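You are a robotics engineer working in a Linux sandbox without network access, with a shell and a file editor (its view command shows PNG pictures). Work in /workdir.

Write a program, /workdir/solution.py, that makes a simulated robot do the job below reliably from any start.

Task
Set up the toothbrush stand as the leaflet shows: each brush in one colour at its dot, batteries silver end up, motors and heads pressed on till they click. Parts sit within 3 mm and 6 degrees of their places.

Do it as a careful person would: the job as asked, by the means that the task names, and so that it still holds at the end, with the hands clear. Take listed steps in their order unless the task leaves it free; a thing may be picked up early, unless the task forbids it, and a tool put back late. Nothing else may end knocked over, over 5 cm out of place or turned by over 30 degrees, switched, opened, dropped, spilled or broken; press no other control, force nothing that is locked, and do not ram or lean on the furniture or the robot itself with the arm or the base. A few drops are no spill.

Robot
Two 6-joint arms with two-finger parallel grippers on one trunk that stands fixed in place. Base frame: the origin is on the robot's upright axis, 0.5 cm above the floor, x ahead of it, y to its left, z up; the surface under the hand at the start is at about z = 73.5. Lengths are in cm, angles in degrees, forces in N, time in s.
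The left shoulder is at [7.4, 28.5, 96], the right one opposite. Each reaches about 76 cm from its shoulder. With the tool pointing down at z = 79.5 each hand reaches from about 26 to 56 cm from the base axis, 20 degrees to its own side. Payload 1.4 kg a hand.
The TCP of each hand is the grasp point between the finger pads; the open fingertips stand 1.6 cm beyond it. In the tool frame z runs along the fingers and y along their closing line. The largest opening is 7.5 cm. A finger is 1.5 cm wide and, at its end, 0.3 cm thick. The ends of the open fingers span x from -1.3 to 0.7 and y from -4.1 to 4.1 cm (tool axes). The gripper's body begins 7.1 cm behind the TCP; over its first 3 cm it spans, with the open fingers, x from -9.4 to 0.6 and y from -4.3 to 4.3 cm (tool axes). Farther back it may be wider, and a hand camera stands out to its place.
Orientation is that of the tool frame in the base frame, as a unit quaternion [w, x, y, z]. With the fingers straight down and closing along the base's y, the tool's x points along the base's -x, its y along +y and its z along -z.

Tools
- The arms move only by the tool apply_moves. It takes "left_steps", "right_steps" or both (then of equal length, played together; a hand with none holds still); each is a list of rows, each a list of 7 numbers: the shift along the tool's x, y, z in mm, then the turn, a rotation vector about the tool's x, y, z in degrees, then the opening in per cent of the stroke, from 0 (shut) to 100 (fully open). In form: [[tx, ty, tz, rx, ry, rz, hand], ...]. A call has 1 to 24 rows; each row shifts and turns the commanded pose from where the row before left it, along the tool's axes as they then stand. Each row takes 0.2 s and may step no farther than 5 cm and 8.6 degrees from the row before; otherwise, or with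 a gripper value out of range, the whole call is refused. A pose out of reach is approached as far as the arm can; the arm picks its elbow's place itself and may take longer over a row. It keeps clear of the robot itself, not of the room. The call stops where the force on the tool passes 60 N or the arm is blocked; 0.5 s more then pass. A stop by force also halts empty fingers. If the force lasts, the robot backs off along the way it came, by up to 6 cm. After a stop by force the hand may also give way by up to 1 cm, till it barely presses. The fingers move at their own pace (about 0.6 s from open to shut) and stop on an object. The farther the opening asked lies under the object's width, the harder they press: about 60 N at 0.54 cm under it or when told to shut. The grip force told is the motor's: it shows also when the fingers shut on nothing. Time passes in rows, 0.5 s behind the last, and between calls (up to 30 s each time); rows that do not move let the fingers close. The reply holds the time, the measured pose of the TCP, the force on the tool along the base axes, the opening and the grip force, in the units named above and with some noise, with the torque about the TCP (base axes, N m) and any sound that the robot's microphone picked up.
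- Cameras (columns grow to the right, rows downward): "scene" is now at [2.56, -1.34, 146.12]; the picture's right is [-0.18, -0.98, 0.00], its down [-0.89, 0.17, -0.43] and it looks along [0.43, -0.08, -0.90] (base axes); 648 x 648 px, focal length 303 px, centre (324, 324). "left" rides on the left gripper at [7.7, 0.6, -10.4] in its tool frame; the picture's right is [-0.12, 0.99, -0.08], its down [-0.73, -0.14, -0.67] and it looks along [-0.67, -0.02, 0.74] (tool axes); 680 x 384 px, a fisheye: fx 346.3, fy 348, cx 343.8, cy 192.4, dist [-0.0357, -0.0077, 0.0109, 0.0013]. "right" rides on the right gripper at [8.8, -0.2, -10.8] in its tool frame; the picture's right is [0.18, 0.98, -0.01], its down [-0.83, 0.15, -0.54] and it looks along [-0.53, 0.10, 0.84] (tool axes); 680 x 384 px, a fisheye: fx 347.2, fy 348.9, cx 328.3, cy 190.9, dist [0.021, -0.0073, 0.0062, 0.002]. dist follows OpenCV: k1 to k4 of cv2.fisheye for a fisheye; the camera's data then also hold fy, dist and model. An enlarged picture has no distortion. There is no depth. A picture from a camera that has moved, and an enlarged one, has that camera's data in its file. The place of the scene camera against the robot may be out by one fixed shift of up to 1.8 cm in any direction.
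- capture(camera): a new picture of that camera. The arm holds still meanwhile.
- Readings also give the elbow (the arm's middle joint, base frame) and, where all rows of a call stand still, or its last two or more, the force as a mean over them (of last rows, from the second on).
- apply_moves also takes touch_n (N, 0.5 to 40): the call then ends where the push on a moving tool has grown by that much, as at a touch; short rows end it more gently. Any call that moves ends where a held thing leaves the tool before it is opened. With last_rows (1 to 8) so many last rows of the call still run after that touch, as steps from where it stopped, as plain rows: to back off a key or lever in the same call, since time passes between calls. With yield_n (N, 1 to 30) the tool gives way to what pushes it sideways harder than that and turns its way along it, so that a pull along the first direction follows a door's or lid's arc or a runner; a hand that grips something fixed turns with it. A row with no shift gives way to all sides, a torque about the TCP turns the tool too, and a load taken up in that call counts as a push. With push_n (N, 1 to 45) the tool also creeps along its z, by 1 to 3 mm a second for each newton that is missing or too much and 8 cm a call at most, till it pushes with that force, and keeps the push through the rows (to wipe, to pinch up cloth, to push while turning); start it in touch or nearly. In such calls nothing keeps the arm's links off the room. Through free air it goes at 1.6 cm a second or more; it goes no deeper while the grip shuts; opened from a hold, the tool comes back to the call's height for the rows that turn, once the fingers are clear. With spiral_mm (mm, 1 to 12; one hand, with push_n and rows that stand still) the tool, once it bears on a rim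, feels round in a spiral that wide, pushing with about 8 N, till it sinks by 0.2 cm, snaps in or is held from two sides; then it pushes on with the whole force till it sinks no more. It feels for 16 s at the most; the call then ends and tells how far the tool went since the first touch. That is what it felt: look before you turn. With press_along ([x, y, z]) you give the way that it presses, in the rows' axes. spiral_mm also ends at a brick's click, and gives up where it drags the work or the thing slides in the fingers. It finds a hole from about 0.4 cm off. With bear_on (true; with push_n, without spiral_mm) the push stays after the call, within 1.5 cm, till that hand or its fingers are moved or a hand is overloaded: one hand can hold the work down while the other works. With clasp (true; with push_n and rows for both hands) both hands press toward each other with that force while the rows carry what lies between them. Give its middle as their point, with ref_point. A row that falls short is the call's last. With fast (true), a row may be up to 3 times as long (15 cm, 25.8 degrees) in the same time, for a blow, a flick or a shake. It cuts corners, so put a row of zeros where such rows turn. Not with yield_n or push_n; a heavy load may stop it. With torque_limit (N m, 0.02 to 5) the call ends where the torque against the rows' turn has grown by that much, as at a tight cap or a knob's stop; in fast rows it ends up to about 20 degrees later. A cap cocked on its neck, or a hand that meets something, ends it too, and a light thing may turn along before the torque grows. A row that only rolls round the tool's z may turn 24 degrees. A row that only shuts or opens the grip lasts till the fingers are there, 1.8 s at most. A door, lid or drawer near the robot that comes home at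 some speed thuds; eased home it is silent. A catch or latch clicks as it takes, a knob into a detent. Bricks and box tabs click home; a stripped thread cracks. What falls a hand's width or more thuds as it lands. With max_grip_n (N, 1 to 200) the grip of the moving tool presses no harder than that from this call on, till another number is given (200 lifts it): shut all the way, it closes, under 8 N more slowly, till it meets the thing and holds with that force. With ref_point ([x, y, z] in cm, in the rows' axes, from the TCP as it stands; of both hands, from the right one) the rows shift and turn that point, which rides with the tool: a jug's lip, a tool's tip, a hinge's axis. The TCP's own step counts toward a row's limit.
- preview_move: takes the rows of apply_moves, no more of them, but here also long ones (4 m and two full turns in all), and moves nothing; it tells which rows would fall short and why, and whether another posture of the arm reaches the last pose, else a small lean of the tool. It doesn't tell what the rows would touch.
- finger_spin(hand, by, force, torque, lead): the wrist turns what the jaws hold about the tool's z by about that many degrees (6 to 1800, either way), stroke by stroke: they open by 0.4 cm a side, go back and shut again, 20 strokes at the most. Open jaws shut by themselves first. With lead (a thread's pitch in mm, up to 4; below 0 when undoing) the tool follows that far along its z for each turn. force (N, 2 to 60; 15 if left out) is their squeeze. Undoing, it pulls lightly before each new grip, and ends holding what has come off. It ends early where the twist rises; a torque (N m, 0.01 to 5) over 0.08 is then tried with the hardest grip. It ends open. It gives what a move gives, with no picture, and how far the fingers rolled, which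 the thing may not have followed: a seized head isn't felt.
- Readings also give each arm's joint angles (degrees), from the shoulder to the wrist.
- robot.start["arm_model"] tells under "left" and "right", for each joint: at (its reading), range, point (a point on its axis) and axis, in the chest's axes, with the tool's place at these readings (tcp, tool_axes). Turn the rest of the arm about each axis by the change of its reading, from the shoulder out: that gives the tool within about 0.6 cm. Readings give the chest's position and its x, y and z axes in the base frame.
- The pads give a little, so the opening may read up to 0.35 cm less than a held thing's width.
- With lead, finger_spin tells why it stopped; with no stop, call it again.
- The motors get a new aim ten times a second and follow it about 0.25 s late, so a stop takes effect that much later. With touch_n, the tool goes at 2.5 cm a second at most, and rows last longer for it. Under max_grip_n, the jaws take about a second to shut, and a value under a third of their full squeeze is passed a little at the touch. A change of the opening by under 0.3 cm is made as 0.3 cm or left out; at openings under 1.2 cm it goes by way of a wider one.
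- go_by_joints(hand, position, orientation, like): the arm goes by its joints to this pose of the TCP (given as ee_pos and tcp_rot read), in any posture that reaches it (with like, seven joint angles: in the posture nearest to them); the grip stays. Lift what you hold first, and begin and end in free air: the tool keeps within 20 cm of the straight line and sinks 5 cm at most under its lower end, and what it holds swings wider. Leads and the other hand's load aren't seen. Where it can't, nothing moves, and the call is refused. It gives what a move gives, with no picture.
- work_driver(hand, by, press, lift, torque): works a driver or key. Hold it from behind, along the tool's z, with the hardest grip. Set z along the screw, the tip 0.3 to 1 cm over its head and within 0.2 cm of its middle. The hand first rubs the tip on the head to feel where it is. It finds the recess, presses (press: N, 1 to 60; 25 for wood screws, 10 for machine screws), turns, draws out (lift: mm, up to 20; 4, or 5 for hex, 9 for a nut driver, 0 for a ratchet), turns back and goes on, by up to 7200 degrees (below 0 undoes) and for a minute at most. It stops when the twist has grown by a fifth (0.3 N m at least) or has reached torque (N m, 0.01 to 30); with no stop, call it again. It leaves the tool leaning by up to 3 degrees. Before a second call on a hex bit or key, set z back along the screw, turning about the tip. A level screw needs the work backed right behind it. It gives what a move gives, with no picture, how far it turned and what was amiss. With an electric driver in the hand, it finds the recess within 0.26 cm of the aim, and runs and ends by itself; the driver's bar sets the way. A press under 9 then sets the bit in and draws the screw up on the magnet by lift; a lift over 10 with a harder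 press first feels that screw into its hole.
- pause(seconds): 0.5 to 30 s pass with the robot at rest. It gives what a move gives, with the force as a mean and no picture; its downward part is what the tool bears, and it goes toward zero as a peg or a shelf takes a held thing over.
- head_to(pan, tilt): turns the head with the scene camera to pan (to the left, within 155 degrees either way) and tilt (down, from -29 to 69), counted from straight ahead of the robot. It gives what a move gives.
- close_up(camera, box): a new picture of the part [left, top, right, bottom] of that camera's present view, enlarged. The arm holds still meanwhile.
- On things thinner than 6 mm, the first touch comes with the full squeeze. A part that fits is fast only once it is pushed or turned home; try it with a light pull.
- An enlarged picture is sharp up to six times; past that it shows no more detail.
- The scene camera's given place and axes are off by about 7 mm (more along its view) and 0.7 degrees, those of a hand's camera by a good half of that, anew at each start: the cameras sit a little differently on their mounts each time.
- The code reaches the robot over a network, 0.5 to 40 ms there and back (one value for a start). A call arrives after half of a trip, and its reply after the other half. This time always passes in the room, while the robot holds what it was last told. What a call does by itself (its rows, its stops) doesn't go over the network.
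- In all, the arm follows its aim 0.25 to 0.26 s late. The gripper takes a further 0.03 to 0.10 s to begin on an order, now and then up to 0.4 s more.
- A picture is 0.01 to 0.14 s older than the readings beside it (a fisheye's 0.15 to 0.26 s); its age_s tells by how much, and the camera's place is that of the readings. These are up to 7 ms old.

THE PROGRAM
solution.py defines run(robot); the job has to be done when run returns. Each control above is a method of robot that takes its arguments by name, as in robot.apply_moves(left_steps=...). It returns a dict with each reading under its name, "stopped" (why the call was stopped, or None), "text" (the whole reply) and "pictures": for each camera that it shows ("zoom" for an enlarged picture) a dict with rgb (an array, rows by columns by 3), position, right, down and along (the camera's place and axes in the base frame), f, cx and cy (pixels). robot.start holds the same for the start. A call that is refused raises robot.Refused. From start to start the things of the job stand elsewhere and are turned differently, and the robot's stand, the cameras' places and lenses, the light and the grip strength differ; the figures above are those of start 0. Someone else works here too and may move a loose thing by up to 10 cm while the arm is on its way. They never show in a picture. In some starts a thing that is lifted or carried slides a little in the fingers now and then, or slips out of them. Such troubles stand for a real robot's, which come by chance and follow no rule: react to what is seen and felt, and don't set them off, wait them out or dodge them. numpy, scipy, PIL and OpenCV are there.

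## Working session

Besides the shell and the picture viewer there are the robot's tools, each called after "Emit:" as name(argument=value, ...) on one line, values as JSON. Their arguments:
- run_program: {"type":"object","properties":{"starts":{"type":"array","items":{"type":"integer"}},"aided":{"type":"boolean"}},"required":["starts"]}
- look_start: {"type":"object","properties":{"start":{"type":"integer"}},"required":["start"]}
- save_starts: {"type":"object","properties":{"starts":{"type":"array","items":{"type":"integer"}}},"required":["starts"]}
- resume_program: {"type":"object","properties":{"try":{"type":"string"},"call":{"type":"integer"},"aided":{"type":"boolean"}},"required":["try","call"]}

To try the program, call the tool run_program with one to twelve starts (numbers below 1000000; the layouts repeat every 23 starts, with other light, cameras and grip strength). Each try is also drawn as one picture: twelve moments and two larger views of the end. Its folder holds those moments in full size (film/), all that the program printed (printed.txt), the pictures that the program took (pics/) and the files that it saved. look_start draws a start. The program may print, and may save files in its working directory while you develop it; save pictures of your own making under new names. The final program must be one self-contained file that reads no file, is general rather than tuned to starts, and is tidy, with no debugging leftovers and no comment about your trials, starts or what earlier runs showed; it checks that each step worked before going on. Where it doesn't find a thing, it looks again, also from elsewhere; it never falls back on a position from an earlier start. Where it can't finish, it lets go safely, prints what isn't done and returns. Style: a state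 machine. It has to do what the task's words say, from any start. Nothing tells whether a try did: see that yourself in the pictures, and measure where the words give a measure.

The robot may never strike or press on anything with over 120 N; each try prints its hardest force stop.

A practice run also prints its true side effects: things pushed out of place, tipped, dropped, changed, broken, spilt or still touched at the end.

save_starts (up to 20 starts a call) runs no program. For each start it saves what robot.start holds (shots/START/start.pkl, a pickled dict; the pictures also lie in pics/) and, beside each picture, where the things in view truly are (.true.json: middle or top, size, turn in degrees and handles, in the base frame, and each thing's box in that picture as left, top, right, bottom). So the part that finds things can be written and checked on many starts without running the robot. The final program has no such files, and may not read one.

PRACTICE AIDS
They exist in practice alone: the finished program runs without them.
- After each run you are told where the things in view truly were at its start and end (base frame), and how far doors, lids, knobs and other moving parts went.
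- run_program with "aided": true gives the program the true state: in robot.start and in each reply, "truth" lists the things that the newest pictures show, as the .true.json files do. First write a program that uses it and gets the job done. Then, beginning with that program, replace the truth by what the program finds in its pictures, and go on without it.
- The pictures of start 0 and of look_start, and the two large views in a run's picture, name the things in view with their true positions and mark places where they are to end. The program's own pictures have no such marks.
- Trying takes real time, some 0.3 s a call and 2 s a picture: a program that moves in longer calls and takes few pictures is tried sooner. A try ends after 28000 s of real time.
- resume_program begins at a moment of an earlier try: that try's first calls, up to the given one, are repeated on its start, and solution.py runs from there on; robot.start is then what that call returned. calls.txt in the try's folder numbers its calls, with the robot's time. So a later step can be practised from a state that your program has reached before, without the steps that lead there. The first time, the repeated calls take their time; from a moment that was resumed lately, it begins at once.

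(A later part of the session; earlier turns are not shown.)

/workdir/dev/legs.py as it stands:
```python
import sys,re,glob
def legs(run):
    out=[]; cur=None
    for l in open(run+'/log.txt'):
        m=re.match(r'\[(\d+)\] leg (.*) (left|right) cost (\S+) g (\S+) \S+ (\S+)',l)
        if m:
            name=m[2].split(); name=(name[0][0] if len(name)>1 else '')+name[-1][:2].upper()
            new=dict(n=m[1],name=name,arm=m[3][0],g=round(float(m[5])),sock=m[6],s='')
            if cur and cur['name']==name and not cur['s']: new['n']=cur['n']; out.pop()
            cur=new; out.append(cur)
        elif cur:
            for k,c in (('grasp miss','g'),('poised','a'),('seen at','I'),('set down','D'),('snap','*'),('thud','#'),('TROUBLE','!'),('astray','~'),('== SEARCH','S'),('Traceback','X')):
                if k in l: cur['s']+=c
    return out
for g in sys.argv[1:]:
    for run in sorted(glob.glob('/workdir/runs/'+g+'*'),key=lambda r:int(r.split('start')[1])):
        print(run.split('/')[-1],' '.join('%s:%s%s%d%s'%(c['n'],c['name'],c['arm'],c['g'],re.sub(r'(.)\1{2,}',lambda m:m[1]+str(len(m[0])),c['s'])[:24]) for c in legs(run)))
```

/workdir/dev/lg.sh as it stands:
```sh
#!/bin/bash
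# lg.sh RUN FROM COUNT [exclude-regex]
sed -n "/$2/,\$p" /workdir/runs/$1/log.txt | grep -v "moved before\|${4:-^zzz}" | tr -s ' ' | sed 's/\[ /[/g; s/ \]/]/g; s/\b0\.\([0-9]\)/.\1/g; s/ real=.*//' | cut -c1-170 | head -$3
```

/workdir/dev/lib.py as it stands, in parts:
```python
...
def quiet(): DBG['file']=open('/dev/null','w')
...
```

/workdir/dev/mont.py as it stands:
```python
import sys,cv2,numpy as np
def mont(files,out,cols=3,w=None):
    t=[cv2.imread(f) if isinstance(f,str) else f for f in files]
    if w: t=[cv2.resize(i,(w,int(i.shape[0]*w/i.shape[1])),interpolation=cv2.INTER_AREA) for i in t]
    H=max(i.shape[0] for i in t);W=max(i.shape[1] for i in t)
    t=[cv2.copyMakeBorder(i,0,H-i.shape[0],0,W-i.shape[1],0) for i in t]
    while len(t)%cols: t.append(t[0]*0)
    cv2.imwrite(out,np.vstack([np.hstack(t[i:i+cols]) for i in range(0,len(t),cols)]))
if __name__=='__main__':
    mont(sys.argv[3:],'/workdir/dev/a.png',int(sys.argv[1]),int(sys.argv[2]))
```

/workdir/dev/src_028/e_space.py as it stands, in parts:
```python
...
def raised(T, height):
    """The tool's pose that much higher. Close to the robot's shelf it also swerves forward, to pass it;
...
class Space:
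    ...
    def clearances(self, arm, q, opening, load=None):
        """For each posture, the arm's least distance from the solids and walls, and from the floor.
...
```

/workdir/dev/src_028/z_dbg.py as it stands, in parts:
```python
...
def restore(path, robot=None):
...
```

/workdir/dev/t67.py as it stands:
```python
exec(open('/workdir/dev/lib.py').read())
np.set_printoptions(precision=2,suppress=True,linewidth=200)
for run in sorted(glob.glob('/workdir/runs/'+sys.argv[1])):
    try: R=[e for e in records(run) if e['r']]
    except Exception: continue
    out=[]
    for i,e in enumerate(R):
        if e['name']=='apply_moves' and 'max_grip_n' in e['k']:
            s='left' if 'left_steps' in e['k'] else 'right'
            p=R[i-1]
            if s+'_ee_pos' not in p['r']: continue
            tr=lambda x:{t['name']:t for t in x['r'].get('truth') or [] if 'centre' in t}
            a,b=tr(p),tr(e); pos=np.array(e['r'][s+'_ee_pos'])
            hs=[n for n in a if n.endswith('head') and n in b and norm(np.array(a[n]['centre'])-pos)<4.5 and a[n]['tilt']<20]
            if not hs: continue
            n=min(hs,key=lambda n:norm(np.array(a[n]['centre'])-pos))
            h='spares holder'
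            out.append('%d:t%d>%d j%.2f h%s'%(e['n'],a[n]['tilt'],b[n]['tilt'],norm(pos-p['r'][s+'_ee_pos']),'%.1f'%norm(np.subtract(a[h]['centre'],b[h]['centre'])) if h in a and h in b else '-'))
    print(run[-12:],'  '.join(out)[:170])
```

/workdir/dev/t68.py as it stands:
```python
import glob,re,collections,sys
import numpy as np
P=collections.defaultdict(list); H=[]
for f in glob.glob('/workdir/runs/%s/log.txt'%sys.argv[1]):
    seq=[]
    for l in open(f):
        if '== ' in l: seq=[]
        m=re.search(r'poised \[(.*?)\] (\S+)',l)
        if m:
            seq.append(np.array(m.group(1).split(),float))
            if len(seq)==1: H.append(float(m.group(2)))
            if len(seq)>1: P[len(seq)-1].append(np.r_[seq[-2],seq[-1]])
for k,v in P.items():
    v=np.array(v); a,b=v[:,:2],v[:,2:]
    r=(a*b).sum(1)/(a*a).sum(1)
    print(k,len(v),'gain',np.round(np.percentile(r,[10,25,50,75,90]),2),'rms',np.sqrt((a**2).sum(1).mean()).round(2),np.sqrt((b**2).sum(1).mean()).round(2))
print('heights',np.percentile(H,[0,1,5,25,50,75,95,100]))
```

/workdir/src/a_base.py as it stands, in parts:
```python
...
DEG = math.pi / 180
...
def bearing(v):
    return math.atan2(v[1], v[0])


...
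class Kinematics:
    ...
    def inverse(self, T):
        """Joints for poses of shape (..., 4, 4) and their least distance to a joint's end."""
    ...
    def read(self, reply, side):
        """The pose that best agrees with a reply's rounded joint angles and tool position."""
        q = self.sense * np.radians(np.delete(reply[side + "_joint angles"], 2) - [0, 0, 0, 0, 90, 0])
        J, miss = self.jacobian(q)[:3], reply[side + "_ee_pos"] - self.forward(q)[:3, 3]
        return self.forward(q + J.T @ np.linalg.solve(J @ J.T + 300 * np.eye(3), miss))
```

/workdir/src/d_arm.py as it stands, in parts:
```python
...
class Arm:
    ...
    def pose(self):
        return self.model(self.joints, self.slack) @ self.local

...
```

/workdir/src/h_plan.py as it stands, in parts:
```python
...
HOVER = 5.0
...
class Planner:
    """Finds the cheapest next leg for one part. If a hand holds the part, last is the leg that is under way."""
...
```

Emit:
run_program(starts=[69,29,31,32,47,51,35,43], aided=true)

```text
start 69: the program ran to its end; ended at 1067 s after 748 calls; force stops 0; side effects: none; picture: runs/029_start69/film.png
truly, at the start (base frame, cm): toothbrush stand middle [33.8, -5.4, 75.6], turned -109.0 degrees; blue brush handle middle [47.5, 28.9, 77.1], turned 120.0 degrees; battery middle [38.3, -50.2, 76.0], turned -131.0 degrees; red brush handle middle [52.0, 5.9, 77.1], turned 112.0 degrees; battery middle [18.4, -17.0, 76.0], turned 155.0 degrees; green brush handle middle [41.7, -16.5, 77.1], turned -5.0 degrees; battery middle [47.4, -22.7, 76.0], turned 65.0 degrees; yellow rinsing beaker middle [43.5, -8.9, 77.8], turned -58.0 degrees; teal toothpaste tube middle [17.2, -40.7, 79.3], turned 79.0 degrees; blue brush motor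 middle [38.6, 14.8, 74.9], turned -135.0 degrees; blue brush head middle [46.2, -37.3, 77.5], turned -124.0 degrees; red brush motor middle [49.2, 15.0, 74.9], turned 119.0 degrees; red brush head middle [44.5, -41.7, 77.5], turned -100.0 degrees; green brush motor middle [54.8, 34.0, 74.9], turned -144.0 degrees; green brush head middle [40.9, -43.4, 77.5], turned -117.0 degrees; spares holder middle [42.3, -39.0, 74.6], turned -120.0 degrees
truly, at the end (base frame, cm): toothbrush stand middle [33.8, -5.4, 75.6], turned -109.0 degrees; blue brush handle middle [35.4, -1.2, 78.7], turned 70.0 degrees; battery middle [31.8, -12.0, 81.0], turned -105.0 degrees; red brush handle middle [33.6, -6.6, 78.7], turned 111.0 degrees; battery middle [35.4, -1.3, 81.0], turned -12.0 degrees; green brush handle middle [31.8, -12.0, 78.7], turned -1.0 degrees; yellow rinsing beaker middle [37.6, 5.1, 79.4], turned -87.0 degrees; teal toothpaste tube middle [17.2, -40.7, 79.3], turned 79.0 degrees; blue brush motor middle [35.4, -1.2, 84.9], turned 31.0 degrees; blue brush head middle [35.3, -1.2, 90.0], turned -107.0 degrees; red brush motor middle [33.6, -6.6, 84.9], turned 25.0 degrees; red brush head middle [33.5, -6.5, 90.0], turned -109.0 degrees; green brush motor middle [31.8, -12.0, 84.9], turned 24.0 degrees; green brush head middle [31.7, -11.9, 90.0], turned -109.0 degrees; spares holder middle [42.3, -39.0, 74.6], turned -120.0 degrees
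grasp: the arm fell short
Not done: tube

start 29: the program ran to its end; ended at 1226 s after 824 calls; force stops 0; side effects: none; picture: runs/029_start29/film.png
truly, at the start (base frame, cm): toothbrush stand middle [44.9, 0.6, 75.6], turned -89.0 degrees; blue brush handle middle [46.2, 38.4, 77.2], turned -179.0 degrees; battery middle [56.5, -9.5, 76.0], turned 152.0 degrees; red brush handle middle [31.0, 11.6, 77.2], turned 131.0 degrees; battery middle [33.7, -37.1, 76.0], turned 107.0 degrees; green brush handle middle [46.6, 18.9, 77.2], turned -134.0 degrees; battery middle [61.2, -15.6, 76.0], turned -111.0 degrees; yellow rinsing beaker middle [55.6, -0.2, 77.9], turned -4.0 degrees; teal toothpaste tube middle [45.0, -37.4, 79.4], turned -35.0 degrees; blue brush motor middle [60.2, 25.5, 74.8], turned -174.0 degrees; blue brush head middle [54.8, -29.5, 77.5], turned -99.0 degrees; red brush motor middle [45.0, 29.5, 74.8], turned -150.0 degrees; red brush head middle [54.5, -26.1, 77.5], turned -99.0 degrees; green brush motor middle [60.7, 37.0, 74.8], turned -102.0 degrees; green brush head middle [55.7, -32.2, 77.5], turned -95.0 degrees; spares holder middle [53.7, -29.8, 74.6], turned -84.0 degrees
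truly, at the end (base frame, cm): toothbrush stand middle [44.9, 0.6, 75.6], turned -89.0 degrees; blue brush handle middle [45.2, 5.2, 78.8], turned 142.0 degrees; red brush handle middle [45.2, -0.6, 78.8], turned 142.0 degrees; battery middle [45.2, 5.2, 81.2], turned 105.0 degrees; green brush handle middle [45.2, -6.5, 78.8], turned -154.0 degrees; yellow rinsing beaker middle [45.1, 12.0, 79.5], turned -33.0 degrees; teal toothpaste tube middle [45.3, -12.1, 81.1], turned 92.0 degrees; blue brush motor middle [45.2, 5.2, 85.2], turned -139.0 degrees; blue brush head middle [45.0, 5.2, 90.5], turned -90.0 degrees; red brush motor middle [45.2, -0.6, 85.2], turned 43.0 degrees; red brush head middle [45.0, -0.6, 90.5], turned -90.0 degrees; green brush motor middle [45.2, -6.5, 85.2], turned 115.0 degrees; green brush head middle [45.1, -6.6, 90.5], turned -89.0 degrees; spares holder middle [53.7, -29.8, 74.6], turned -84.0 degrees
check: the tube isn't home yet
The stand is set up.

start 31: the program ran to its end; ended at 1340 s after 916 calls; force stops 0; side effects: none; picture: runs/029_start31/film.png
truly, at the start (base frame, cm): toothbrush stand middle [38.4, -2.0, 76.1], turned -90.0 degrees; blue brush handle middle [54.8, 11.2, 77.5], turned 77.0 degrees; battery middle [62.9, -10.0, 76.5], turned -19.0 degrees; red brush handle middle [40.0, 35.6, 77.5], turned 34.0 degrees; battery middle [50.3, -6.7, 76.5], turned 165.0 degrees; green brush handle middle [34.1, 24.8, 77.5], turned -114.0 degrees; battery middle [35.5, -22.6, 76.5], turned -86.0 degrees; yellow rinsing beaker middle [73.6, -31.6, 78.1], turned -157.0 degrees; teal toothpaste tube middle [57.4, -2.2, 79.6], turned 80.0 degrees; blue brush motor middle [50.0, 42.0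, 75.3], turned -128.0 degrees; blue brush head middle [57.1, -26.7, 77.8], turned -98.0 degrees; red brush motor middle [47.8, 29.9, 75.3], turned 143.0 degrees; red brush head middle [60.1, -32.2, 77.8], turned -71.0 degrees; green brush motor middle [45.5, 18.2, 75.3], turned -119.0 degrees; green brush head middle [57.8, -23.8, 77.8], turned -95.0 degrees; spares holder middle [56.1, -27.4, 75.1], turned -86.0 degrees
truly, at the end (base frame, cm): toothbrush stand middle [38.4, -2.0, 76.1], turned -90.0 degrees; blue brush handle middle [38.6, 2.3, 79.0], turned 59.0 degrees; red brush handle middle [38.6, -3.1, 79.0], turned 30.0 degrees; battery middle [38.5, -8.6, 81.2], turned -116.0 degrees; green brush handle middle [38.5, -8.5, 79.0], turned -113.0 degrees; yellow rinsing beaker middle [38.8, 8.7, 79.7], turned 176.0 degrees; teal toothpaste tube middle [38.5, -13.6, 81.1], turned 88.0 degrees; blue brush motor middle [38.6, 2.3, 84.9], turned 40.0 degrees; blue brush head middle [38.5, 2.3, 89.8], turned -89.0 degrees; red brush motor middle [38.6, -3.1, 84.9], turned 18.0 degrees; red brush head middle [38.5, -3.1, 89.8], turned -91.0 degrees; green brush motor middle [38.5, -8.5, 84.9], turned 161.0 degrees; green brush head middle [38.4, -8.5, 89.8], turned -91.0 degrees; spares holder middle [56.1, -27.4, 75.1], turned -86.0 degrees
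approach: the green motor isn't where it was
approach: the arm fell short
The stand is set up.

start 32: the program ran to its end; ended at 1346 s after 905 calls; force stops 0; side effects: none; picture: runs/029_start32/film.png
truly, at the start (base frame, cm): toothbrush stand middle [31.2, 4.9, 75.6], turned -102.0 degrees; blue brush handle middle [52.3, 25.6, 77.0], turned 165.0 degrees; battery middle [50.2, -56.0, 76.0], turned 96.0 degrees; red brush handle middle [46.4, 21.5, 77.0], turned 29.0 degrees; battery middle [46.7, -21.2, 76.0], turned 17.0 degrees; green brush handle middle [46.4, 33.7, 77.0], turned 163.0 degrees; battery middle [60.9, -33.9, 76.0], turned 58.0 degrees; yellow rinsing beaker middle [20.5, -27.2, 77.7], turned 106.0 degrees; teal toothpaste tube middle [27.8, -16.9, 79.1], turned 159.0 degrees; blue brush motor middle [42.5, -0.6, 74.9], turned 28.0 degrees; blue brush head middle [39.2, -38.7, 77.4], turned -115.0 degrees; red brush motor middle [42.0, 14.4, 74.9], turned 82.0 degrees; red brush head middle [38.1, -43.0, 77.4], turned -122.0 degrees; green brush motor middle [48.2, 8.5, 74.9], turned 179.0 degrees; green brush head middle [35.6, -45.8, 77.4], turned -115.0 degrees; spares holder middle [35.0, -41.1, 74.7], turned -132.0 degrees
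truly, at the end (base frame, cm): toothbrush stand middle [31.2, 4.9, 75.6], turned -102.0 degrees; blue brush handle middle [32.3, 9.0, 78.5], turned 125.0 degrees; red brush handle middle [31.1, 3.8, 78.5], turned 26.0 degrees; battery middle [30.0, -1.5, 80.7], turned 60.0 degrees; green brush handle middle [30.0, -1.5, 78.5], turned 150.0 degrees; yellow rinsing beaker middle [33.5, 15.2, 79.2], turned 120.0 degrees; teal toothpaste tube middle [29.0, -6.4, 80.6], turned -101.0 degrees; blue brush motor middle [32.3, 9.0, 84.3], turned 124.0 degrees; blue brush head middle [32.1, 9.0, 89.2], turned -102.0 degrees; red brush motor middle [31.1, 3.8, 84.3], turned 137.0 degrees; red brush head middle [31.0, 3.8, 89.2], turned -102.0 degrees; green brush motor middle [30.0, -1.5, 84.3], turned 32.0 degrees; green brush head middle [29.9, -1.5, 89.2], turned -102.0 degrees; spares holder middle [35.0, -41.1, 74.7], turned -132.0 degrees
The stand is set up.

start 47: the program ran to its end; ended at 1263 s after 910 calls; force stops 0; side effects: none; picture: runs/029_start47/film.png
truly, at the start (base frame, cm): toothbrush stand middle [46.9, 2.2, 76.5], turned -73.0 degrees; blue brush handle middle [38.0, -11.6, 77.9], turned 42.0 degrees; battery middle [32.4, -11.7, 76.9], turned 61.0 degrees; red brush handle middle [25.8, 7.7, 77.9], turned -110.0 degrees; battery middle [54.0, 12.6, 76.9], turned -155.0 degrees; green brush handle middle [69.1, 28.3, 77.9], turned 141.0 degrees; battery middle [55.2, 3.3, 76.9], turned -37.0 degrees; yellow rinsing beaker middle [39.2, -35.6, 78.6], turned 124.0 degrees; teal toothpaste tube middle [65.1, -31.7, 80.0], turned 167.0 degrees; blue brush motor middle [47.7, 24.0, 75.8], turned 129.0 degrees; blue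 brush head middle [53.6, -16.9, 78.3], turned -59.0 degrees; red brush motor middle [38.1, 27.8, 75.8], turned 83.0 degrees; red brush head middle [56.3, -22.9, 78.3], turned -81.0 degrees; green brush motor middle [43.2, 34.4, 75.8], turned 44.0 degrees; green brush head middle [57.7, -18.1, 78.3], turned -85.0 degrees; spares holder middle [54.0, -20.5, 75.5], turned -74.0 degrees
truly, at the end (base frame, cm): toothbrush stand middle [46.9, 2.2, 76.5], turned -73.0 degrees; blue brush handle middle [45.9, 6.3, 79.4], turned 46.0 degrees; battery middle [49.0, -4.1, 81.6], turned 63.0 degrees; red brush handle middle [47.5, 1.2, 79.4], turned -151.0 degrees; battery middle [46.0, 6.3, 81.6], turned 180.0 degrees; green brush handle middle [49.0, -4.0, 79.4], turned 138.0 degrees; battery middle [47.4, 1.2, 81.6], turned -47.0 degrees; yellow rinsing beaker middle [44.0, 12.5, 80.1], turned 171.0 degrees; teal toothpaste tube middle [50.4, -9.0, 81.5], turned -72.0 degrees; blue brush motor middle [45.9, 6.3, 85.3], turned -92.0 degrees; blue brush head middle [45.8, 6.3, 90.3], turned -74.0 degrees; red brush motor middle [47.5, 1.2, 85.3], turned -116.0 degrees; red brush head middle [47.3, 1.1, 90.3], turned -73.0 degrees; green brush motor middle [49.0, -4.0, 85.3], turned 115.0 degrees; green brush head middle [48.9, -4.1, 90.3], turned -73.0 degrees; spares holder middle [54.0, -20.5, 75.5], turned -74.0 degrees
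The stand is set up.

start 51: the program ran to its end; ended at 1316 s after 898 calls; force stops 0; side effects: none; picture: runs/029_start51/film.png
truly, at the start (base frame, cm): toothbrush stand middle [37.4, 15.4, 76.7], turned -79.0 degrees; blue brush handle middle [45.6, 31.4, 78.1], turned 75.0 degrees; battery middle [62.9, 4.5, 77.0], turned 29.0 degrees; red brush handle middle [42.8, 46.2, 78.1], turned 12.0 degrees; battery middle [55.0, -1.2, 77.0], turned -133.0 degrees; green brush handle middle [28.1, 43.5, 78.1], turned 129.0 degrees; battery middle [43.4, -5.6, 77.0], turned -119.0 degrees; yellow rinsing beaker middle [53.2, 11.5, 78.7], turned -47.0 degrees; teal toothpaste tube middle [76.7, -14.9, 80.1], turned -72.0 degrees; blue brush motor middle [39.5, 39.3, 76.0], turned -21.0 degrees; blue brush head middle [66.4, -11.1, 78.4], turned -61.0 degrees; red brush motor middle [58.9, 34.1, 76.0], turned 104.0 degrees; red brush head middle [62.0, -10.7, 78.4], turned -50.0 degrees; green brush motor middle [33.9, 50.4, 76.0], turned -36.0 degrees; green brush head middle [60.7, -3.8, 78.4], turned -63.0 degrees
truly, at the end (base frame, cm): toothbrush stand middle [37.4, 15.4, 76.7], turned -79.0 degrees; blue brush handle middle [36.8, 19.6, 79.5], turned 56.0 degrees; battery middle [38.7, 9.1, 81.7], turned -10.0 degrees; red brush handle middle [37.7, 14.4, 79.5], turned 9.0 degrees; green brush handle middle [38.8, 9.1, 79.5], turned 126.0 degrees; battery middle [36.9, 19.6, 81.7], turned -108.0 degrees; yellow rinsing beaker middle [35.7, 25.7, 80.2], turned 55.0 degrees; teal toothpaste tube middle [39.7, 4.1, 81.6], turned -79.0 degrees; blue brush motor middle [36.8, 19.6, 85.3], turned 150.0 degrees; blue brush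 head middle [36.7, 19.6, 90.2], turned -79.0 degrees; red brush motor middle [37.8, 14.3, 85.4], turned 61.0 degrees; red brush head middle [37.6, 14.3, 90.3], turned -81.0 degrees; green brush motor middle [38.8, 9.1, 85.3], turned 144.0 degrees; green brush head middle [38.7, 9.1, 90.1], turned -79.0 degrees
truly, parts that move: bathroom door lever turns from 0 (shut) to 40 (open) degrees: -0 at the start, -0 to -0 on the way, -0 at the end
grasp: the fingers don't get around the blue motor
The stand is set up.

start 35: the program ran to its end; ended at 1599 s after 1105 calls; force stops 0; side effects: none; picture: runs/029_start35/film.png
truly, at the start (base frame, cm): toothbrush stand middle [35.5, 21.0, 75.1], turned -67.0 degrees; blue brush handle middle [68.9, 45.2, 76.6], turned 147.0 degrees; battery middle [37.6, -11.0, 75.5], turned -124.0 degrees; red brush handle middle [23.0, 40.4, 76.6], turned 55.0 degrees; battery middle [51.1, 23.6, 75.5], turned -15.0 degrees; green brush handle middle [32.8, -25.6, 76.6], turned -138.0 degrees; battery middle [51.9, 4.7, 75.5], turned 112.0 degrees; yellow rinsing beaker middle [30.4, 48.5, 77.3], turned -9.0 degrees; teal toothpaste tube middle [56.1, 43.5, 78.7], turned 2.0 degrees; blue brush motor middle [53.6, 10.9, 76.6], turned -47.0 degrees; blue brush head middle [55.1, -2.8, 77.0], turned -79.0 degrees; red brush motor middle [22.6, 53.5, 74.4], turned -125.0 degrees; red brush head middle [58.1, -11.1, 77.0], turned -49.0 degrees; green brush motor middle [43.0, 44.9, 74.4], turned -30.0 degrees; green brush head middle [55.3, -6.2, 77.0], turned -72.0 degrees; spares holder middle [54.8, -9.2, 74.1], turned -68.0 degrees
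truly, at the end (base frame, cm): toothbrush stand middle [35.6, 20.8, 75.1], turned -67.0 degrees; blue brush handle middle [34.1, 25.0, 78.1], turned 110.0 degrees; battery middle [38.5, 14.7, 80.4], turned -141.0 degrees; red brush handle middle [36.3, 19.9, 78.1], turned 97.0 degrees; battery middle [34.1, 25.0, 80.4], turned -25.0 degrees; green brush handle middle [38.5, 14.7, 78.1], turned -125.0 degrees; battery middle [36.2, 19.9, 80.4], turned 112.0 degrees; yellow rinsing beaker middle [31.6, 31.0, 78.8], turned 1.0 degrees; teal toothpaste tube middle [40.5, 9.9, 80.3], turned -66.0 degrees; blue brush motor middle [34.1, 25.0, 84.2], turned -29.0 degrees; blue brush head middle [34.0, 24.9, 89.3], turned -67.0 degrees; red brush motor middle [36.3, 19.9, 84.2], turned -173.0 degrees; red brush head middle [36.1, 19.8, 89.3], turned -67.0 degrees; green brush motor middle [38.5, 14.7, 84.2], turned -118.0 degrees; green brush head middle [38.3, 14.7, 89.3], turned -68.0 degrees; spares holder middle [54.8, -9.2, 74.1], turned -68.0 degrees
truly, parts that move: bathroom door lever turns from 0 (shut) to 40 (open) degrees: -0 at the start, -0 to -0 on the way, -0 at the end
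approach: the red motor isn't where it was
The stand is set up.

start 43: the program ran to its end; ended at 1360 s after 889 calls; force stops 0; side effects: none; picture: runs/029_start43/film.png
truly, at the start (base frame, cm): toothbrush stand middle [37.9, -3.6, 75.6], turned 69.0 degrees; blue brush handle middle [72.6, 36.9, 77.0], turned -168.0 degrees; battery middle [24.5, -31.6, 76.0], turned 33.0 degrees; red brush handle middle [33.9, 35.9, 77.0], turned -52.0 degrees; battery middle [41.3, -27.8, 76.0], turned -56.0 degrees; green brush handle middle [55.2, 10.0, 77.0], turned 80.0 degrees; battery middle [40.2, -21.7, 76.0], turned -145.0 degrees; yellow rinsing beaker middle [22.6, -21.1, 77.7], turned -119.0 degrees; teal toothpaste tube middle [52.0, -12.0, 79.1], turned 155.0 degrees; blue brush motor middle [60.0, 18.6, 74.9], turned 33.0 degrees; blue brush head middle [54.9, -34.0, 77.4], turned -90.0 degrees; red brush motor middle [39.8, 17.9, 74.9], turned -88.0 degrees; red brush head middle [54.9, -38.2, 77.4], turned -90.0 degrees; green brush motor middle [42.1, 27.8, 74.9], turned 134.0 degrees; green brush head middle [55.0, -29.9, 77.4], turned -90.0 degrees; spares holder middle [52.3, -34.0, 74.7], turned -90.0 degrees
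truly, at the end (base frame, cm): toothbrush stand middle [37.9, -3.6, 75.6], turned 69.0 degrees; blue brush handle middle [36.2, -7.5, 78.5], turned 132.0 degrees; red brush handle middle [38.0, -2.6, 78.5], turned -132.0 degrees; battery middle [38.1, -2.6, 80.7], turned -57.0 degrees; green brush handle middle [39.9, 2.4, 78.5], turned 60.0 degrees; battery middle [36.1, -7.4, 80.7], turned -122.0 degrees; yellow rinsing beaker middle [34.0, -13.3, 79.2], turned 155.0 degrees; teal toothpaste tube middle [41.6, 7.1, 80.5], turned -112.0 degrees; blue brush motor middle [36.2, -7.5, 84.2], turned -10.0 degrees; blue brush head middle [36.3, -7.5, 89.0], turned 70.0 degrees; red brush motor middle [38.0, -2.6, 84.2], turned -41.0 degrees; red brush head middle [38.1, -2.6, 89.1], turned 70.0 degrees; green brush motor middle [39.9, 2.4, 84.2], turned 57.0 degrees; green brush head middle [40.0, 2.4, 89.0], turned 70.0 degrees; spares holder middle [52.1, -34.0, 74.7], turned -91.0 degrees
grasp: the arm fell short
carry: the arm fell short
The stand is set up.
```

```bash
cd /workdir && python3 dev/legs.py 029 | cut -c1-640; grep -h "astray\|anchor refused\|REFUSED" runs/029_*/log.txt | tr -s ' ' | cut -c1-200; python3 dev/t67.py '029*'; python3 dev/t68.py '029*'; grep -h "check beaker" runs/02[49]_*/log.txt | tr -s ' ' | cut -c1-100
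```

```text
029_start29 64:bHAl10ga3I 108:rHAl10gaaI 150:gHAl20gaaI 198:BAr30gaaI 234:BAr30gaI 269:BAr25gaaI 311:bMOl-45gD 337:bMOl10gaaI* 387:rMOl-40gD 414:rMOl20gaaI* 464:gMOl55gD 491:gMOr10gaaI* 541:bHEr35gaaI* 596:rHEr25ggaaI* 651:gHEr20gaaI* 700:TUr35gaaI! 745:TUr-15gg 769:BEl35gaI
029_start31 61:bHAl15ggaI 102:rHAl10ga5I 160:gHAl15gaI 196:BAr10gaaI 244:BAr35g3aaI 290:BAr30gaaI 333:bMOl-40gD 361:bMOl10ga5I* 432:rMOl-40gD 458:rMOl10gaaI* 505:gMOl80!S 519:gMOl90gD 544:gMOl55gD 570:gMOr10ggaI* 615:bHEr20ga3I* 672:rHEr20ggaI* 725:gHEr0~! 735:gHEr20g3a3I* 800:TUr45ga3I 850:BEr65ggaI
029_start32 61:bHAl10gaaI 100:rHAl10ga3I 141:gHAl10gaaI 182:BAr10ga4I 233:BAr15gaaI 276:BAr45ga3I 317:bMOl85gD 342:bMOl55gD 370:bMOl10gaaI* 413:rMOl55ggD 445:rMOl10gaaI* 488:gMOl-75gD 513:gMOl-40gD 541:gMOl10gaaI* 590:bHEr15ga3I* 650:rHEr10gaaI* 701:gHEr10gaaI* 754:TUr-5gD 778:TUr40ga3I 818:BEr-20gD 845:BEl10ggaaI
029_start35 63:rHAl-5gaaI 102:gHAr30ga3I 148:bHAl60ggaaI 206:BAl10gaI 239:BAl15ggaaI 288:BAl15gaaI 332:bMOl15gaI* 372:rMOl-80gD 406:rMOr55!S 421:rMOl-45gD 449:rMOl10ga3I* 503:gMOl95gD 530:gMOr55gD 558:gMOl10gaaI* 609:bHEl35gaaIaIa3IaIa3IaaIaI* 800:rHEr25gD 828:rHEl10gaaI* 880:gHEr35gga3I* 945:TUl20gD 973:TUr40ga5I 1044:BEl5ga3I
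029_start43 61:bHAl50g3a4I 120:rHAl10gaaI 156:gHAl15~! 165:gHAl20gaaI 197:BAr10ga5I 256:BAr10gaaI 301:BAr10gaI 334:bMOl100gD 365:bMOr-40gD 392:bMOr10gaaI* 435:rMOl80gD 460:rMOr-40gD 486:rMOr10gaaI* 530:gMOl-40gD 556:gMOl10gaaI* 604:bHEr10gaI* 646:rHEr10gaaI* 696:gHEr15ggaaI* 750:TUr15gD 779:TUl-20gaaI 819:BEr-10g~! 844:BEr-11aaI
029_start47 61:bHAl20ggaaI 105:rHAr20gaI 144:gHAl45ggaI 187:BAl40ggaaI 228:BAl35gga3I 271:BAl35gaI 303:bMOl-45gD 337:bMOl15gaI* 378:rMOl-45gD 404:rMOl20gaaIa3I* 478:gMOl85gD 508:gMOl55gD 535:gMOr20gaaI* 575:bHEr30ga3I* 631:rHEr25ga4I* 691:gHEr25gaaI* 737:TUr40ga4I 791:BEr65ga4I 867:TUr-20g
029_start51 61:bHAl10ggaaI 103:rHAl10gaaI 140:gHAl10gaaI 178:BAl15gaaI 219:BAl40ggaI 255:BAl35ggaaI 294:bMOl55g4! 337:bMOl55gD 364:bMOl10ga3I* 412:rMOl-40gD 442:rMOl10gaaI* 486:gMOl55gD 512:gMOl10gaaI* 557:bHEr45gD 587:bHEl15gaaI* 631:rHEr35gaaI* 684:gHEr35ga3I* 739:TUr70gaaI 783:BEl10g4aaI 858:rHEl10g
029_start69 62:bHAl10gaaI 101:rHAl15ggaaI 148:gHAr10gaaI 186:BAr10gaI 218:BAr10gaaI 256:BAr-45~! 265:BAr-45gaaI 305:bMOl-40gD 331:bMOl10gaaIaaI* 400:rMOl-40ggD 430:rMOl10gaaI* 479:gMOl-40gD 503:gMOl20gaaI* 551:bHEr10gaaI* 608:rHEr10gaaI* 661:gHEr10gaI* 708:BEr10ggaI
[731] astray [-0.45 2.57 -8.44 3.99 -0.57 0.56] [0. 0. 0. 0. 0. 0.] [-0.52 0.1 -1.7 ]
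[161] astray [ -0.33 -9.27 22.01 -14.96 0.51 0.52] [0. 0. 0. 0. 0. 0.] [ 2.04 -0.52 2.54]
[840] astray [-0.11 -5.34 7.75 -4.23 -0.7 -0.3 ] [0. 0. 0. 0. 0. 0.] [-0.57 0.05 -2.1 ]
[261] astray [ 1.07 3.16 1.5 -4.82 -1.53 1.39] [0. 0. 0. 0. 0. 0.] [0.1 0. 1.9]
/029_start29 555:t0>1 j0.00 h0.0  557:t1>1 j0.06 h0.0  614:t0>1 j0.01 h0.0  616:t1>1 j0.19 h0.0  665:t0>1 j0.05 h0.0  667:t1>1 j0.10 h0.0
/029_start31 628:t0>1 j0.02 h0.0  630:t1>2 j0.07 h0.0  693:t0>0 j0.04 h0.0  695:t1>1 j0.10 h0.0  756:t0>0 j0.00 h0.0  758:t1>1 j0.29 h0.0
/029_start32 606:t0>2 j0.11 h0.0  608:t3>3 j0.10 h0.0  663:t0>2 j0.13 h0.0  665:t2>3 j0.10 h0.0  717:t0>3 j0.05 h0.0  719:t3>3 j0.20 h0.0
/029_start35 622:t0>1 j0.02 h0.0  624:t1>5 j0.09 h0.0  814:t0>1 j0.02 h0.0  816:t1>1 j0.22 h0.0  843:t0>1 j0.02 h0.0  845:t2>5 j0.14 h0.0  899:t0>1 j0.01 h0.0  901:t1>2 j0.07 h0.0
/029_start43 617:t0>1 j0.08 h0.1  619:t2>2 j0.61 h0.0  662:t0>3 j0.10 h0.2  664:t4>4 j0.26 h0.0  715:t0>1 j0.02 h0.0  717:t1>2 j0.04 h0.0
/029_start47 589:t0>0 j0.01 h0.0  591:t1>1 j0.07 h0.0  645:t0>0 j0.01 h0.0  647:t1>1 j0.06 h0.0  704:t0>0 j0.01 h0.0  706:t1>1 j0.09 h0.0
/029_start51 573:t0>1 j0.01 h0.0  575:t1>1 j0.10 h0.0  599:t0>0 j0.01 h0.0  601:t1>3 j0.17 h0.0  645:t0>0 j0.02 h0.0  647:t1>1 j0.13 h0.0  697:t0>1 j0.01 h0.0  699:t2>2 j0.18 h0.0  87
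/029_start69 565:t0>1 j0.04 h0.0  567:t2>3 j0.15 h0.0  621:t0>0 j0.07 h0.0  623:t2>2 j0.17 h0.0  674:t0>0 j0.11 h0.0  676:t2>2 j0.10 h0.0
1 97 gain [-0.36 -0.21  0.02  0.28  0.66] rms 0.18 0.07
2 28 gain [-0.88 -0.59  0.04  0.41  0.73] rms 0.11 0.09
3 9 gain [-1.24 -1.04 -0.43 -0.21  0.23] rms 0.13 0.12
4 4 gain [-0.46 -0.34 -0.13  0.14  0.39] rms 0.16 0.08
heights [0.32   0.3554 0.458  0.66   0.78   0.905  1.171  1.49  ]
[869] check beaker [0.83 0.8 ] [ 0.03 0.08 -0.08 1. -0.3 0.07] False
[885] check beaker [0.8 0.76] [ 0.07 0.05 -0.15 -0.14 -0.94 -0.08] False
[824] check beaker [0.92] [-0.03 -0.06 -0.13 -0.02 0.7 0.03] False
[841] check beaker [0.95] [ 0.04 0.07 -0.04 0.73 -0.99 -0.35] False
[719] check beaker [0.94] [-0.09 0.03 -0.01 0.45 0.22 0.08] False
[736] check beaker [0.78 0.76] [ 0.05 -0.03 -0.16 0.02 -1.22 -0.06] False
[852] check beaker [0.73 0.69] [-0.01 0.05 -0.07 0.2 -0.39 0. ] False
[869] check beaker [0.7 0.77] [ 0.01 0.02 0.05 0.58 -1.31 -0.03] False
[959] check beaker [0.89 0.86] [ 0. 0.07 -0.04 1.23 -0.8 0.07] False
[976] check beaker [0.77 0.74] [ 0.03 0.06 -0.13 0.92 -0.78 -0.02] False
[916] check beaker [0.83 0.8 ] [ 0.1 -0.05 -0.15 0.16 -1.12 -0.16] False
[932] check beaker [0.88 0.84] [ 0.01 -0.03 -0.04 0.59 -1.14 -0.02] False
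[982] check beaker [0.86 0.82] [ 0.09 0.07 -0.14 0.45 -0.77 0.03] False
[994] check beaker [0.89 0.85] [ 0.01 -0.01 -0.1 0.41 -0.19 0.02] False
[1010] check beaker [0.82 0.78] [ 0.02 -0.02 -0.07 0.47 -0.82 -0.03] False
[711] check beaker [0.85 0.81] [-0.01 0.04 -0.08 0.39 -0.02 -0.1 ] False
[727] check beaker [0.84 0.8 ] [ 0.03 0. 0.08 1.44 -1.02 -0.09] False
[804] check beaker [0.89 0.85] [ 0.04 -0.01 -0.18 -1.01 -0.31 0.07] False
[820] check beaker [0.82 0.78] [-0.01 -0.03 -0.18 0.25 -0.61 -0.08] False
[895] check beaker [0.85 0.81] [ 0. 0.06 -0.13 0.18 0.25 -0. ] False
[912] check beaker [0.69 0.65] [ 0.06 -0.05 -0.07 -0.18 -0.72 -0.03] False
[885] check beaker [0.89 0.85] [-0.03 0.01 -0.04 0.27 -0.68 -0.01] False
[901] check beaker [0.76 0.79] [ 0.01 0.07 -0.1 0.57 -1.2 -0.02] False
[1083] check beaker [0.76 0.84] [-0.01 -0. 0.01 0.79 -0.4 0.03] False
[1101] check beaker [0.78 0.83] [ 0.02 0.05 -0.1 1.05 -0.68 0.06] False
[868] check beaker [0.86 0.82] [-0.02 0.04 -0.03 -0.07 -0.44 0.08] False
[885] check beaker [0.87 0.83] [-0.02 0. -0.11 0.66 0.24 0.03] False
[850] check beaker [0.8 0.76] [-0.02 0.06 -0.03 -0.02 -0.34 -0. ] False
[867] check beaker [0.81 0.77] [-0.03 0.09 -0.08 0.75 -0.68 0. ] False
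[906] check beaker [0.86 0.82] [ 0. 0.1 -0.06 1.03 -0.73 -0.03] False
[841] check beaker [0.88 0.84] [ 0.01 0. 0.02 1.24 -0.79 0.09] False
[858] check beaker [0.85 0.81] [ 0.02 0.09 -0.05 1.63 -0.72 -0.04] False
[894] check beaker [0.76 0.72] [-0.06 -0.02 -0.03 0.05 -0.07 0. ] False
[743] check beaker [0.9] [ 0.03 0.04 -0.08 0.62 -0.63 0.01] False
```

```bash
cd /workdir && grep -n "SHELF\s*=" -A3 src/*.py | cut -c1-200; grep -n "def hand_balls" -A22 src/*.py | cut -d- -f3-; dev/lg.sh 029_start69 '^\[256\] leg' 12 'stand\|base' | cut -c1-250; ls runs/029_start69/ck | grep ck_74; cat > dev/t70.py <<'E'
exec(open('/workdir/dev/lib.py').read())
quiet()
job=restore(glob.glob('/workdir/runs/'+sys.argv[1])[0]+'/ck/ck_%s.pkl'%sys.argv[2]); w=job.world
part=[p for p in w.parts if sys.argv[3] in str(p) and p.state!='home'][0]
print(part,part.state,part.middle,bearing(part.pose[:3,0])/DEG,part.upright,w.walls,w.daring)
pl=Planner(w,part,job.arms,job.leg); g=pl.first
for arm in job.arms:
    t=pl.takes[arm]; print(arm.side,np.isfinite(t).sum(),t.min())
    T=part.pose@g.tool; q,room=arm.kin.inverse(T); high,ra=arm.kin.inverse(raised(T,HOVER))
    ok=np.flatnonzero((np.minimum(room,ra+2*DEG)>3*DEG)&(np.abs(T[:,2,1])<.4)&(np.abs(q[:,0])<125*DEG)&(T[:,2,2]<.1))
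    print(' reach ok',len(ok),(room>3*DEG).sum())
    if len(ok):
        sp=pl.spaces[arm]; s=np.array([sp.clearances(arm,q[i][None],g.width[i]+1)[0][0] for i in ok]); h=np.array([sp.clearances(arm,high[i][None],g.width[i]+2)[0][0] for i in ok])
        for j in np.argsort(-np.minimum(s,h))[:6]:
            i=ok[j]; print('  ',round(s[j],2),round(h[j],2),g.width[i].round(1),g.pinch[i],q[i]/DEG,T[i,:3,0],T[i,:3,2])
E
python3 dev/t70.py 029_start69 743 tube
```

```text
src/c_parts.py:176:SHELF = frame(p=[4.5, 0, 84.5]), (23.5, 88, 5)    # the plate that carries the arms: its underside and size
src/c_parts.py-177-TRUNK = [Body([Hull(corners(*SHELF[1]), "robot")], SHELF[0]), Body([rod(89 * UP, 135 * UP, 3.5)], np.eye(4))]
src/c_parts.py-178-
src/c_parts.py-179-
src/c_parts.py:180:def hand_balls(opening):
    """Balls (x, y, z, radius) in the tool's axes that fill the fingers, the gripper and its camera."""
    balls = []
    for z, back, front_t, back_t, count in ((1.45, -0.75, 0.3, 0.3, 3), (0.6, -1.4, 0.46, 0.36, 3),
                                            (-0.3, -2.0, 0.62, 0.42, 4), (-1.3, -3.0, 0.9, 0.6, 5),
                                            (-2.4, -4.7, 1.3, 0.9, 5), (-3.7, -6.5, 1.8, 1.3, 5),
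                                            (-5.7, -9.4, 2.5, 3.3, 6)):
        for s in np.linspace(0, 1, count):
            r = (front_t + s * (back_t - front_t)) / 2
            x = (0.58 - front_t / 2) * (1 - s) + (back + back_t / 2) * s
            balls += [(x, side * (opening / 2 + r), z, r) for side in (1, -1)]
    balls += [(x, y, -8.6, 1.9) for x in (-0.9, -4.4, -7.9) for y in (-3.2, 0, 3.2)]
    balls += [(-4.4, 0, -12, 3.3), (-4.4, 0, -16.6, 3.5), (1, 0, -13, 1.2), (3.5, 0, -13, 1.2), (6, 0, -13, 1.2)]
    return np.array(balls)
[256] leg battery right cost 5.14 g -45.00 1.10 skew .00 0 [35.35 -1.27 79.79]
[256] == APPROACH battery t=388
[260] loose battery .54 .93 [-.04 -.03 -.06 -.25 -.25 .99]
[260] == GRASP battery t=399
[261] REPLY None ["right hand out of reach, approached as far as the arm can: row 7 (row 7: the arm would meet the robot's body; short by .4 cm and .0 degrees)"]
[261] astray [1.07 3.16 1.5 -4.82 -1.53 1.39] [0. 0. 0. 0. 0. 0.] [.1 0. 1.9]
[261] TROUBLE the arm fell short
[261] == RECOVER battery t=401
[265] == CHOOSE battery t=406
[265] leg battery right cost 7.16 g -45.00 1.10 skew .00 0 [35.35 -1.27 79.79]
[265] == APPROACH battery t=406
[267] loose battery .50 .92 [-0. .1 -.04 .06 -.15 2.28]
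ck_741.pkl
ck_743.pkl
tube loose [ 16.84 -40.97  79.29] 74.21950004068997 True [65.46 53.41 45.44 35.54 73.84 67.51 56.87 42.76] 0
left 0 inf
 reach ok 18 30
   -4.21 -4.99 1.6 [-0.3  0.   0.7] [-73.86  83.51  55.39 -54.83  31.79  -3.08] [-0.02 -0.08 -1.  ] [-0.27 -0.96  0.09]
   -4.3 -5.03 1.6 [-0.4  0.   0.3] [-74.08  84.58  53.14 -53.63  31.57  -3.06] [-0.02 -0.08 -1.  ] [-0.27 -0.96  0.09]
   -4.13 -5.04 1.6 [-0.1  0.   1.1] [-73.64  82.29  57.71 -55.94  32.01  -3.11] [-0.02 -0.08 -1.  ] [-0.27 -0.96  0.09]
   -4.3 -6.72 1.6 [-0.3  0.   0.7] [-74.02  79.93  57.18 -47.15  31.76   0.02] [ 0. -0. -1.] [-0.27 -0.96  0.  ]
   -4.38 -6.72 1.6 [-0.4  0.   0.3] [-74.23  81.02  55.01 -46.07  31.55   0.02] [ 0. -0. -1.] [-0.27 -0.96  0.  ]
   -4.22 -6.81 1.6 [-0.1  0.   1.1] [-73.8   78.71  59.36 -48.11  31.98   0.02] [ 0. -0. -1.] [-0.27 -0.96  0.  ]
right 0 inf
 reach ok 187 235
   -0.1 1.83 4.2 [-0.1  0.   1.1] [-30.47  41.76 114.01  68.23  10.35 -10.49] [-0.68  0.19  0.71] [-0.68  0.19 -0.71]
   -0.13 1.43 4.2 [-0.3  0.   0.7] [-30.31  46.24 111.56  71.24  11.1   -9.44] [-0.62  0.18  0.77] [-0.74  0.21 -0.64]
   -0.23 1.82 4.2 [-0.1  0.   1.1] [-30.91  36.86 117.74  64.36   9.68 -11.69] [-0.74  0.21  0.64] [-0.62  0.17 -0.77]
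   -0.33 1.42 4.2 [-0.3  0.   0.7] [-30.68  41.45 115.19  67.33  10.49 -10.64] [-0.68  0.19  0.71] [-0.68  0.19 -0.71]
   -0.35 1.07 4.2 [-0.4  0.   0.3] [-30.49  46.1  112.58  70.33  11.23  -9.56] [-0.62  0.18  0.77] [-0.74  0.21 -0.64]
   -0.38 1.82 4.2 [-0.1  0.   1.1] [-31.44  31.89 121.52  60.52   8.93 -12.92] [-0.79  0.22  0.57] [-0.55  0.16 -0.82]
```

```bash
cd /workdir && python3 dev/mont.py 2 640 runs/029_start69/pics/000_scene.png $(ls runs/029_start69/film/* | tail -1); ls runs/029_start69/film/ | tr '\n' ' '
```

```text
00_0s.png 01_39s.png 02_82s.png 03_112s.png 04_183s.png 05_251s.png 06_348s.png 07_492s.png 08_675s.png 09_792s.png 10_930s.png 11_1067s.png 
```

View /workdir/dev/a.png

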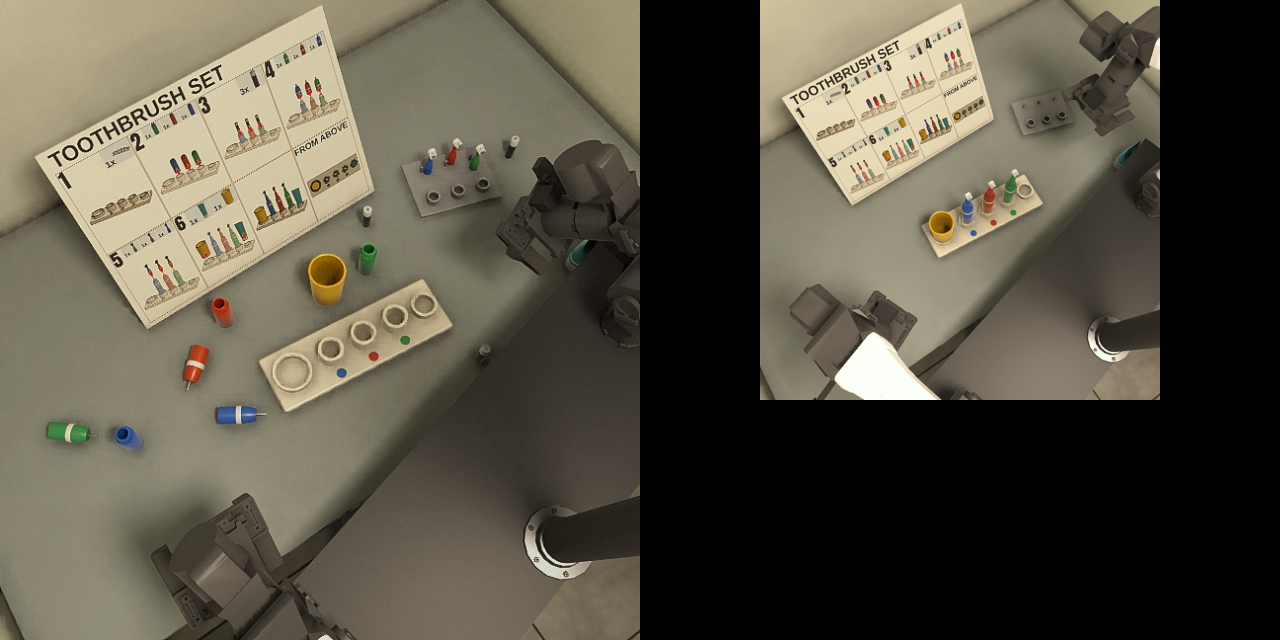

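Emit:
save_starts(starts=[276,299,322,345,368,391,414,437,460,483,506,529,552,575,598,621,644,667,690,713])

```text
shots/276: start.pkl, pics/000_scene.true.json, pics/000_right.true.json, pics/000_left.true.json
shots/299: start.pkl, pics/000_scene.true.json, pics/000_right.true.json, pics/000_left.true.json
shots/322: start.pkl, pics/000_scene.true.json, pics/000_right.true.json, pics/000_left.true.json
shots/345: start.pkl, pics/000_scene.true.json, pics/000_right.true.json, pics/000_left.true.json
shots/368: start.pkl, pics/000_scene.true.json, pics/000_right.true.json, pics/000_left.true.json
shots/391: start.pkl, pics/000_scene.true.json, pics/000_right.true.json, pics/000_left.true.json
shots/414: start.pkl, pics/000_scene.true.json, pics/000_right.true.json, pics/000_left.true.json
shots/437: start.pkl, pics/000_scene.true.json, pics/000_right.true.json, pics/000_left.true.json
shots/460: start.pkl, pics/000_scene.true.json, pics/000_right.true.json, pics/000_left.true.json
shots/483: start.pkl, pics/000_scene.true.json, pics/000_right.true.json, pics/000_left.true.json
shots/506: start.pkl, pics/000_scene.true.json, pics/000_right.true.json, pics/000_left.true.json
shots/529: start.pkl, pics/000_scene.true.json, pics/000_right.true.json, pics/000_left.true.json
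shots/552: start.pkl, pics/000_scene.true.json, pics/000_right.true.json, pics/000_left.true.json
shots/575: start.pkl, pics/000_scene.true.json, pics/000_right.true.json, pics/000_left.true.json
shots/598: start.pkl, pics/000_scene.true.json, pics/000_right.true.json, pics/000_left.true.json
shots/621: start.pkl, pics/000_scene.true.json, pics/000_right.true.json, pics/000_left.true.json
shots/644: start.pkl, pics/000_scene.true.json, pics/000_right.true.json, pics/000_left.true.json
shots/667: start.pkl, pics/000_scene.true.json, pics/000_right.true.json, pics/000_left.true.json
shots/690: start.pkl, pics/000_scene.true.json, pics/000_right.true.json, pics/000_left.true.json
shots/713: start.pkl, pics/000_scene.true.json, pics/000_right.true.json, pics/000_left.true.json
```

```bash
cd /workdir && cat dev/t63.py | head -20; dev/lg.sh 029_start35 '^\[609\] leg' 400 'stand\|base\|poise \|creep\|dipped\|held\|press' | cut -c1-110 | head -48
```

```text
exec(open('/workdir/dev/lib.py').read())
for s in sorted(int(x) for x in os.listdir('/workdir/shots') if x.isdigit()):
    if not int(sys.argv[1])<=s<=int(sys.argv[2]): continue
    a,b=truth(s),truth(s%23); out=[]
    for k,t in a.items():
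        c=[o for o in b.values() if o['name']==t['name']]
        if not c: continue
        o=min(c,key=lambda o:norm(np.subtract(o['centre'],t['centre'])))
        d=np.subtract(t['centre'],o['centre'])
        if norm(d)>.5 or abs(t.get('tilt',0)-o.get('tilt',0))>5 or abs((t.get('yaw',0)-o.get('yaw',0)+180)%360-180)>5: out.append('%s d%s t%s>%s'%(t['name'].replace(' brush',''),d.round(1),o.get('tilt'),t.get('tilt')))
    if out: print(s,s%23,*out)
[609] leg blue head left cost 4.01 g 35.00 .30 skew .00 0 [33.96 25.44 86.23]
[609] == APPROACH blue head t=935
[613] loose blue head .78 .95 [.12 .35 .22 .2 -.17 -81.9]
[613] == CHOOSE blue head t=945
[613] leg blue head left cost 3.55 g 35.00 .30 skew .00 0 [33.96 25.44 86.23]
[613] == APPROACH blue head t=945
[615] loose blue head .84 .98 [-.33 -.19 -.01 .07 -.37 -.85]
[615] == GRASP blue head t=950
[619] loose blue head .80 .98 [-.06 -.12 .09 -.14 .07 -.15]
[619] grasp miss [.01 -.01 .17] gap 4.48
[622] closed 1.34 1.28 4.80
[624] squeezed 1.25 46.90
[624] == CARRY blue head t=962
[628] watch 2 1.00 .83 32.00
[630] == ALIGN blue head t=972
[635] poised [-.06 .05] .96 tilt [-2.28 -.18]
[639] poised [-.01 -.01] .98 tilt [-2.44 -.17]
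[639] == INSERT blue head t=980
[645] seen at [.63 -.52 -.42] False
[646] == CARRY blue head t=990
[650] watch 2 1.00 .85 32.00
[652] == ALIGN blue head t=995
[660] poised [-.02 .02] 1.13 tilt [-1.95 .08]
[660] == INSERT blue head t=1003
[666] seen at [.76 -.63 -.45] True
[667] == CARRY blue head t=1014
[671] watch 2 1.00 .88 32.00
[673] == ALIGN blue head t=1019
[679] poised [-.07 .1] .64 tilt [-1.91 -1.59]
[686] poised [-.05 -.12] .72 tilt [-2.28 -.49]
[691] poised [-.02 -.01] .67 tilt [-2.44 -.42]
[691] == INSERT blue head t=1034
[697] seen at [.61 -.59 -.38] True
[699] == CARRY blue head t=1046
[703] watch 2 1.00 .85 32.00
[705] == ALIGN blue head t=1051
[711] poised [.01 .01] 1.04 tilt [-2.43 .37]
[711] == INSERT blue head t=1057
[717] seen at [.55 -.65 -.4] False
[718] == CARRY blue head t=1067
[722] watch 2 1.00 .88 32.00
[724] == ALIGN blue head t=1072
[730] poised [-.02 .12] .69 tilt [-1.67 -.67]
[736] poised [-.07 0.] .65 tilt [-1.44 -.81]
[739] poised [.04 .02] .73 tilt [-1.72 -.7]
[739] == INSERT blue head t=1084
[745] seen at [1.22 -.69 .02] False
[746] == CARRY blue head t=1095
```

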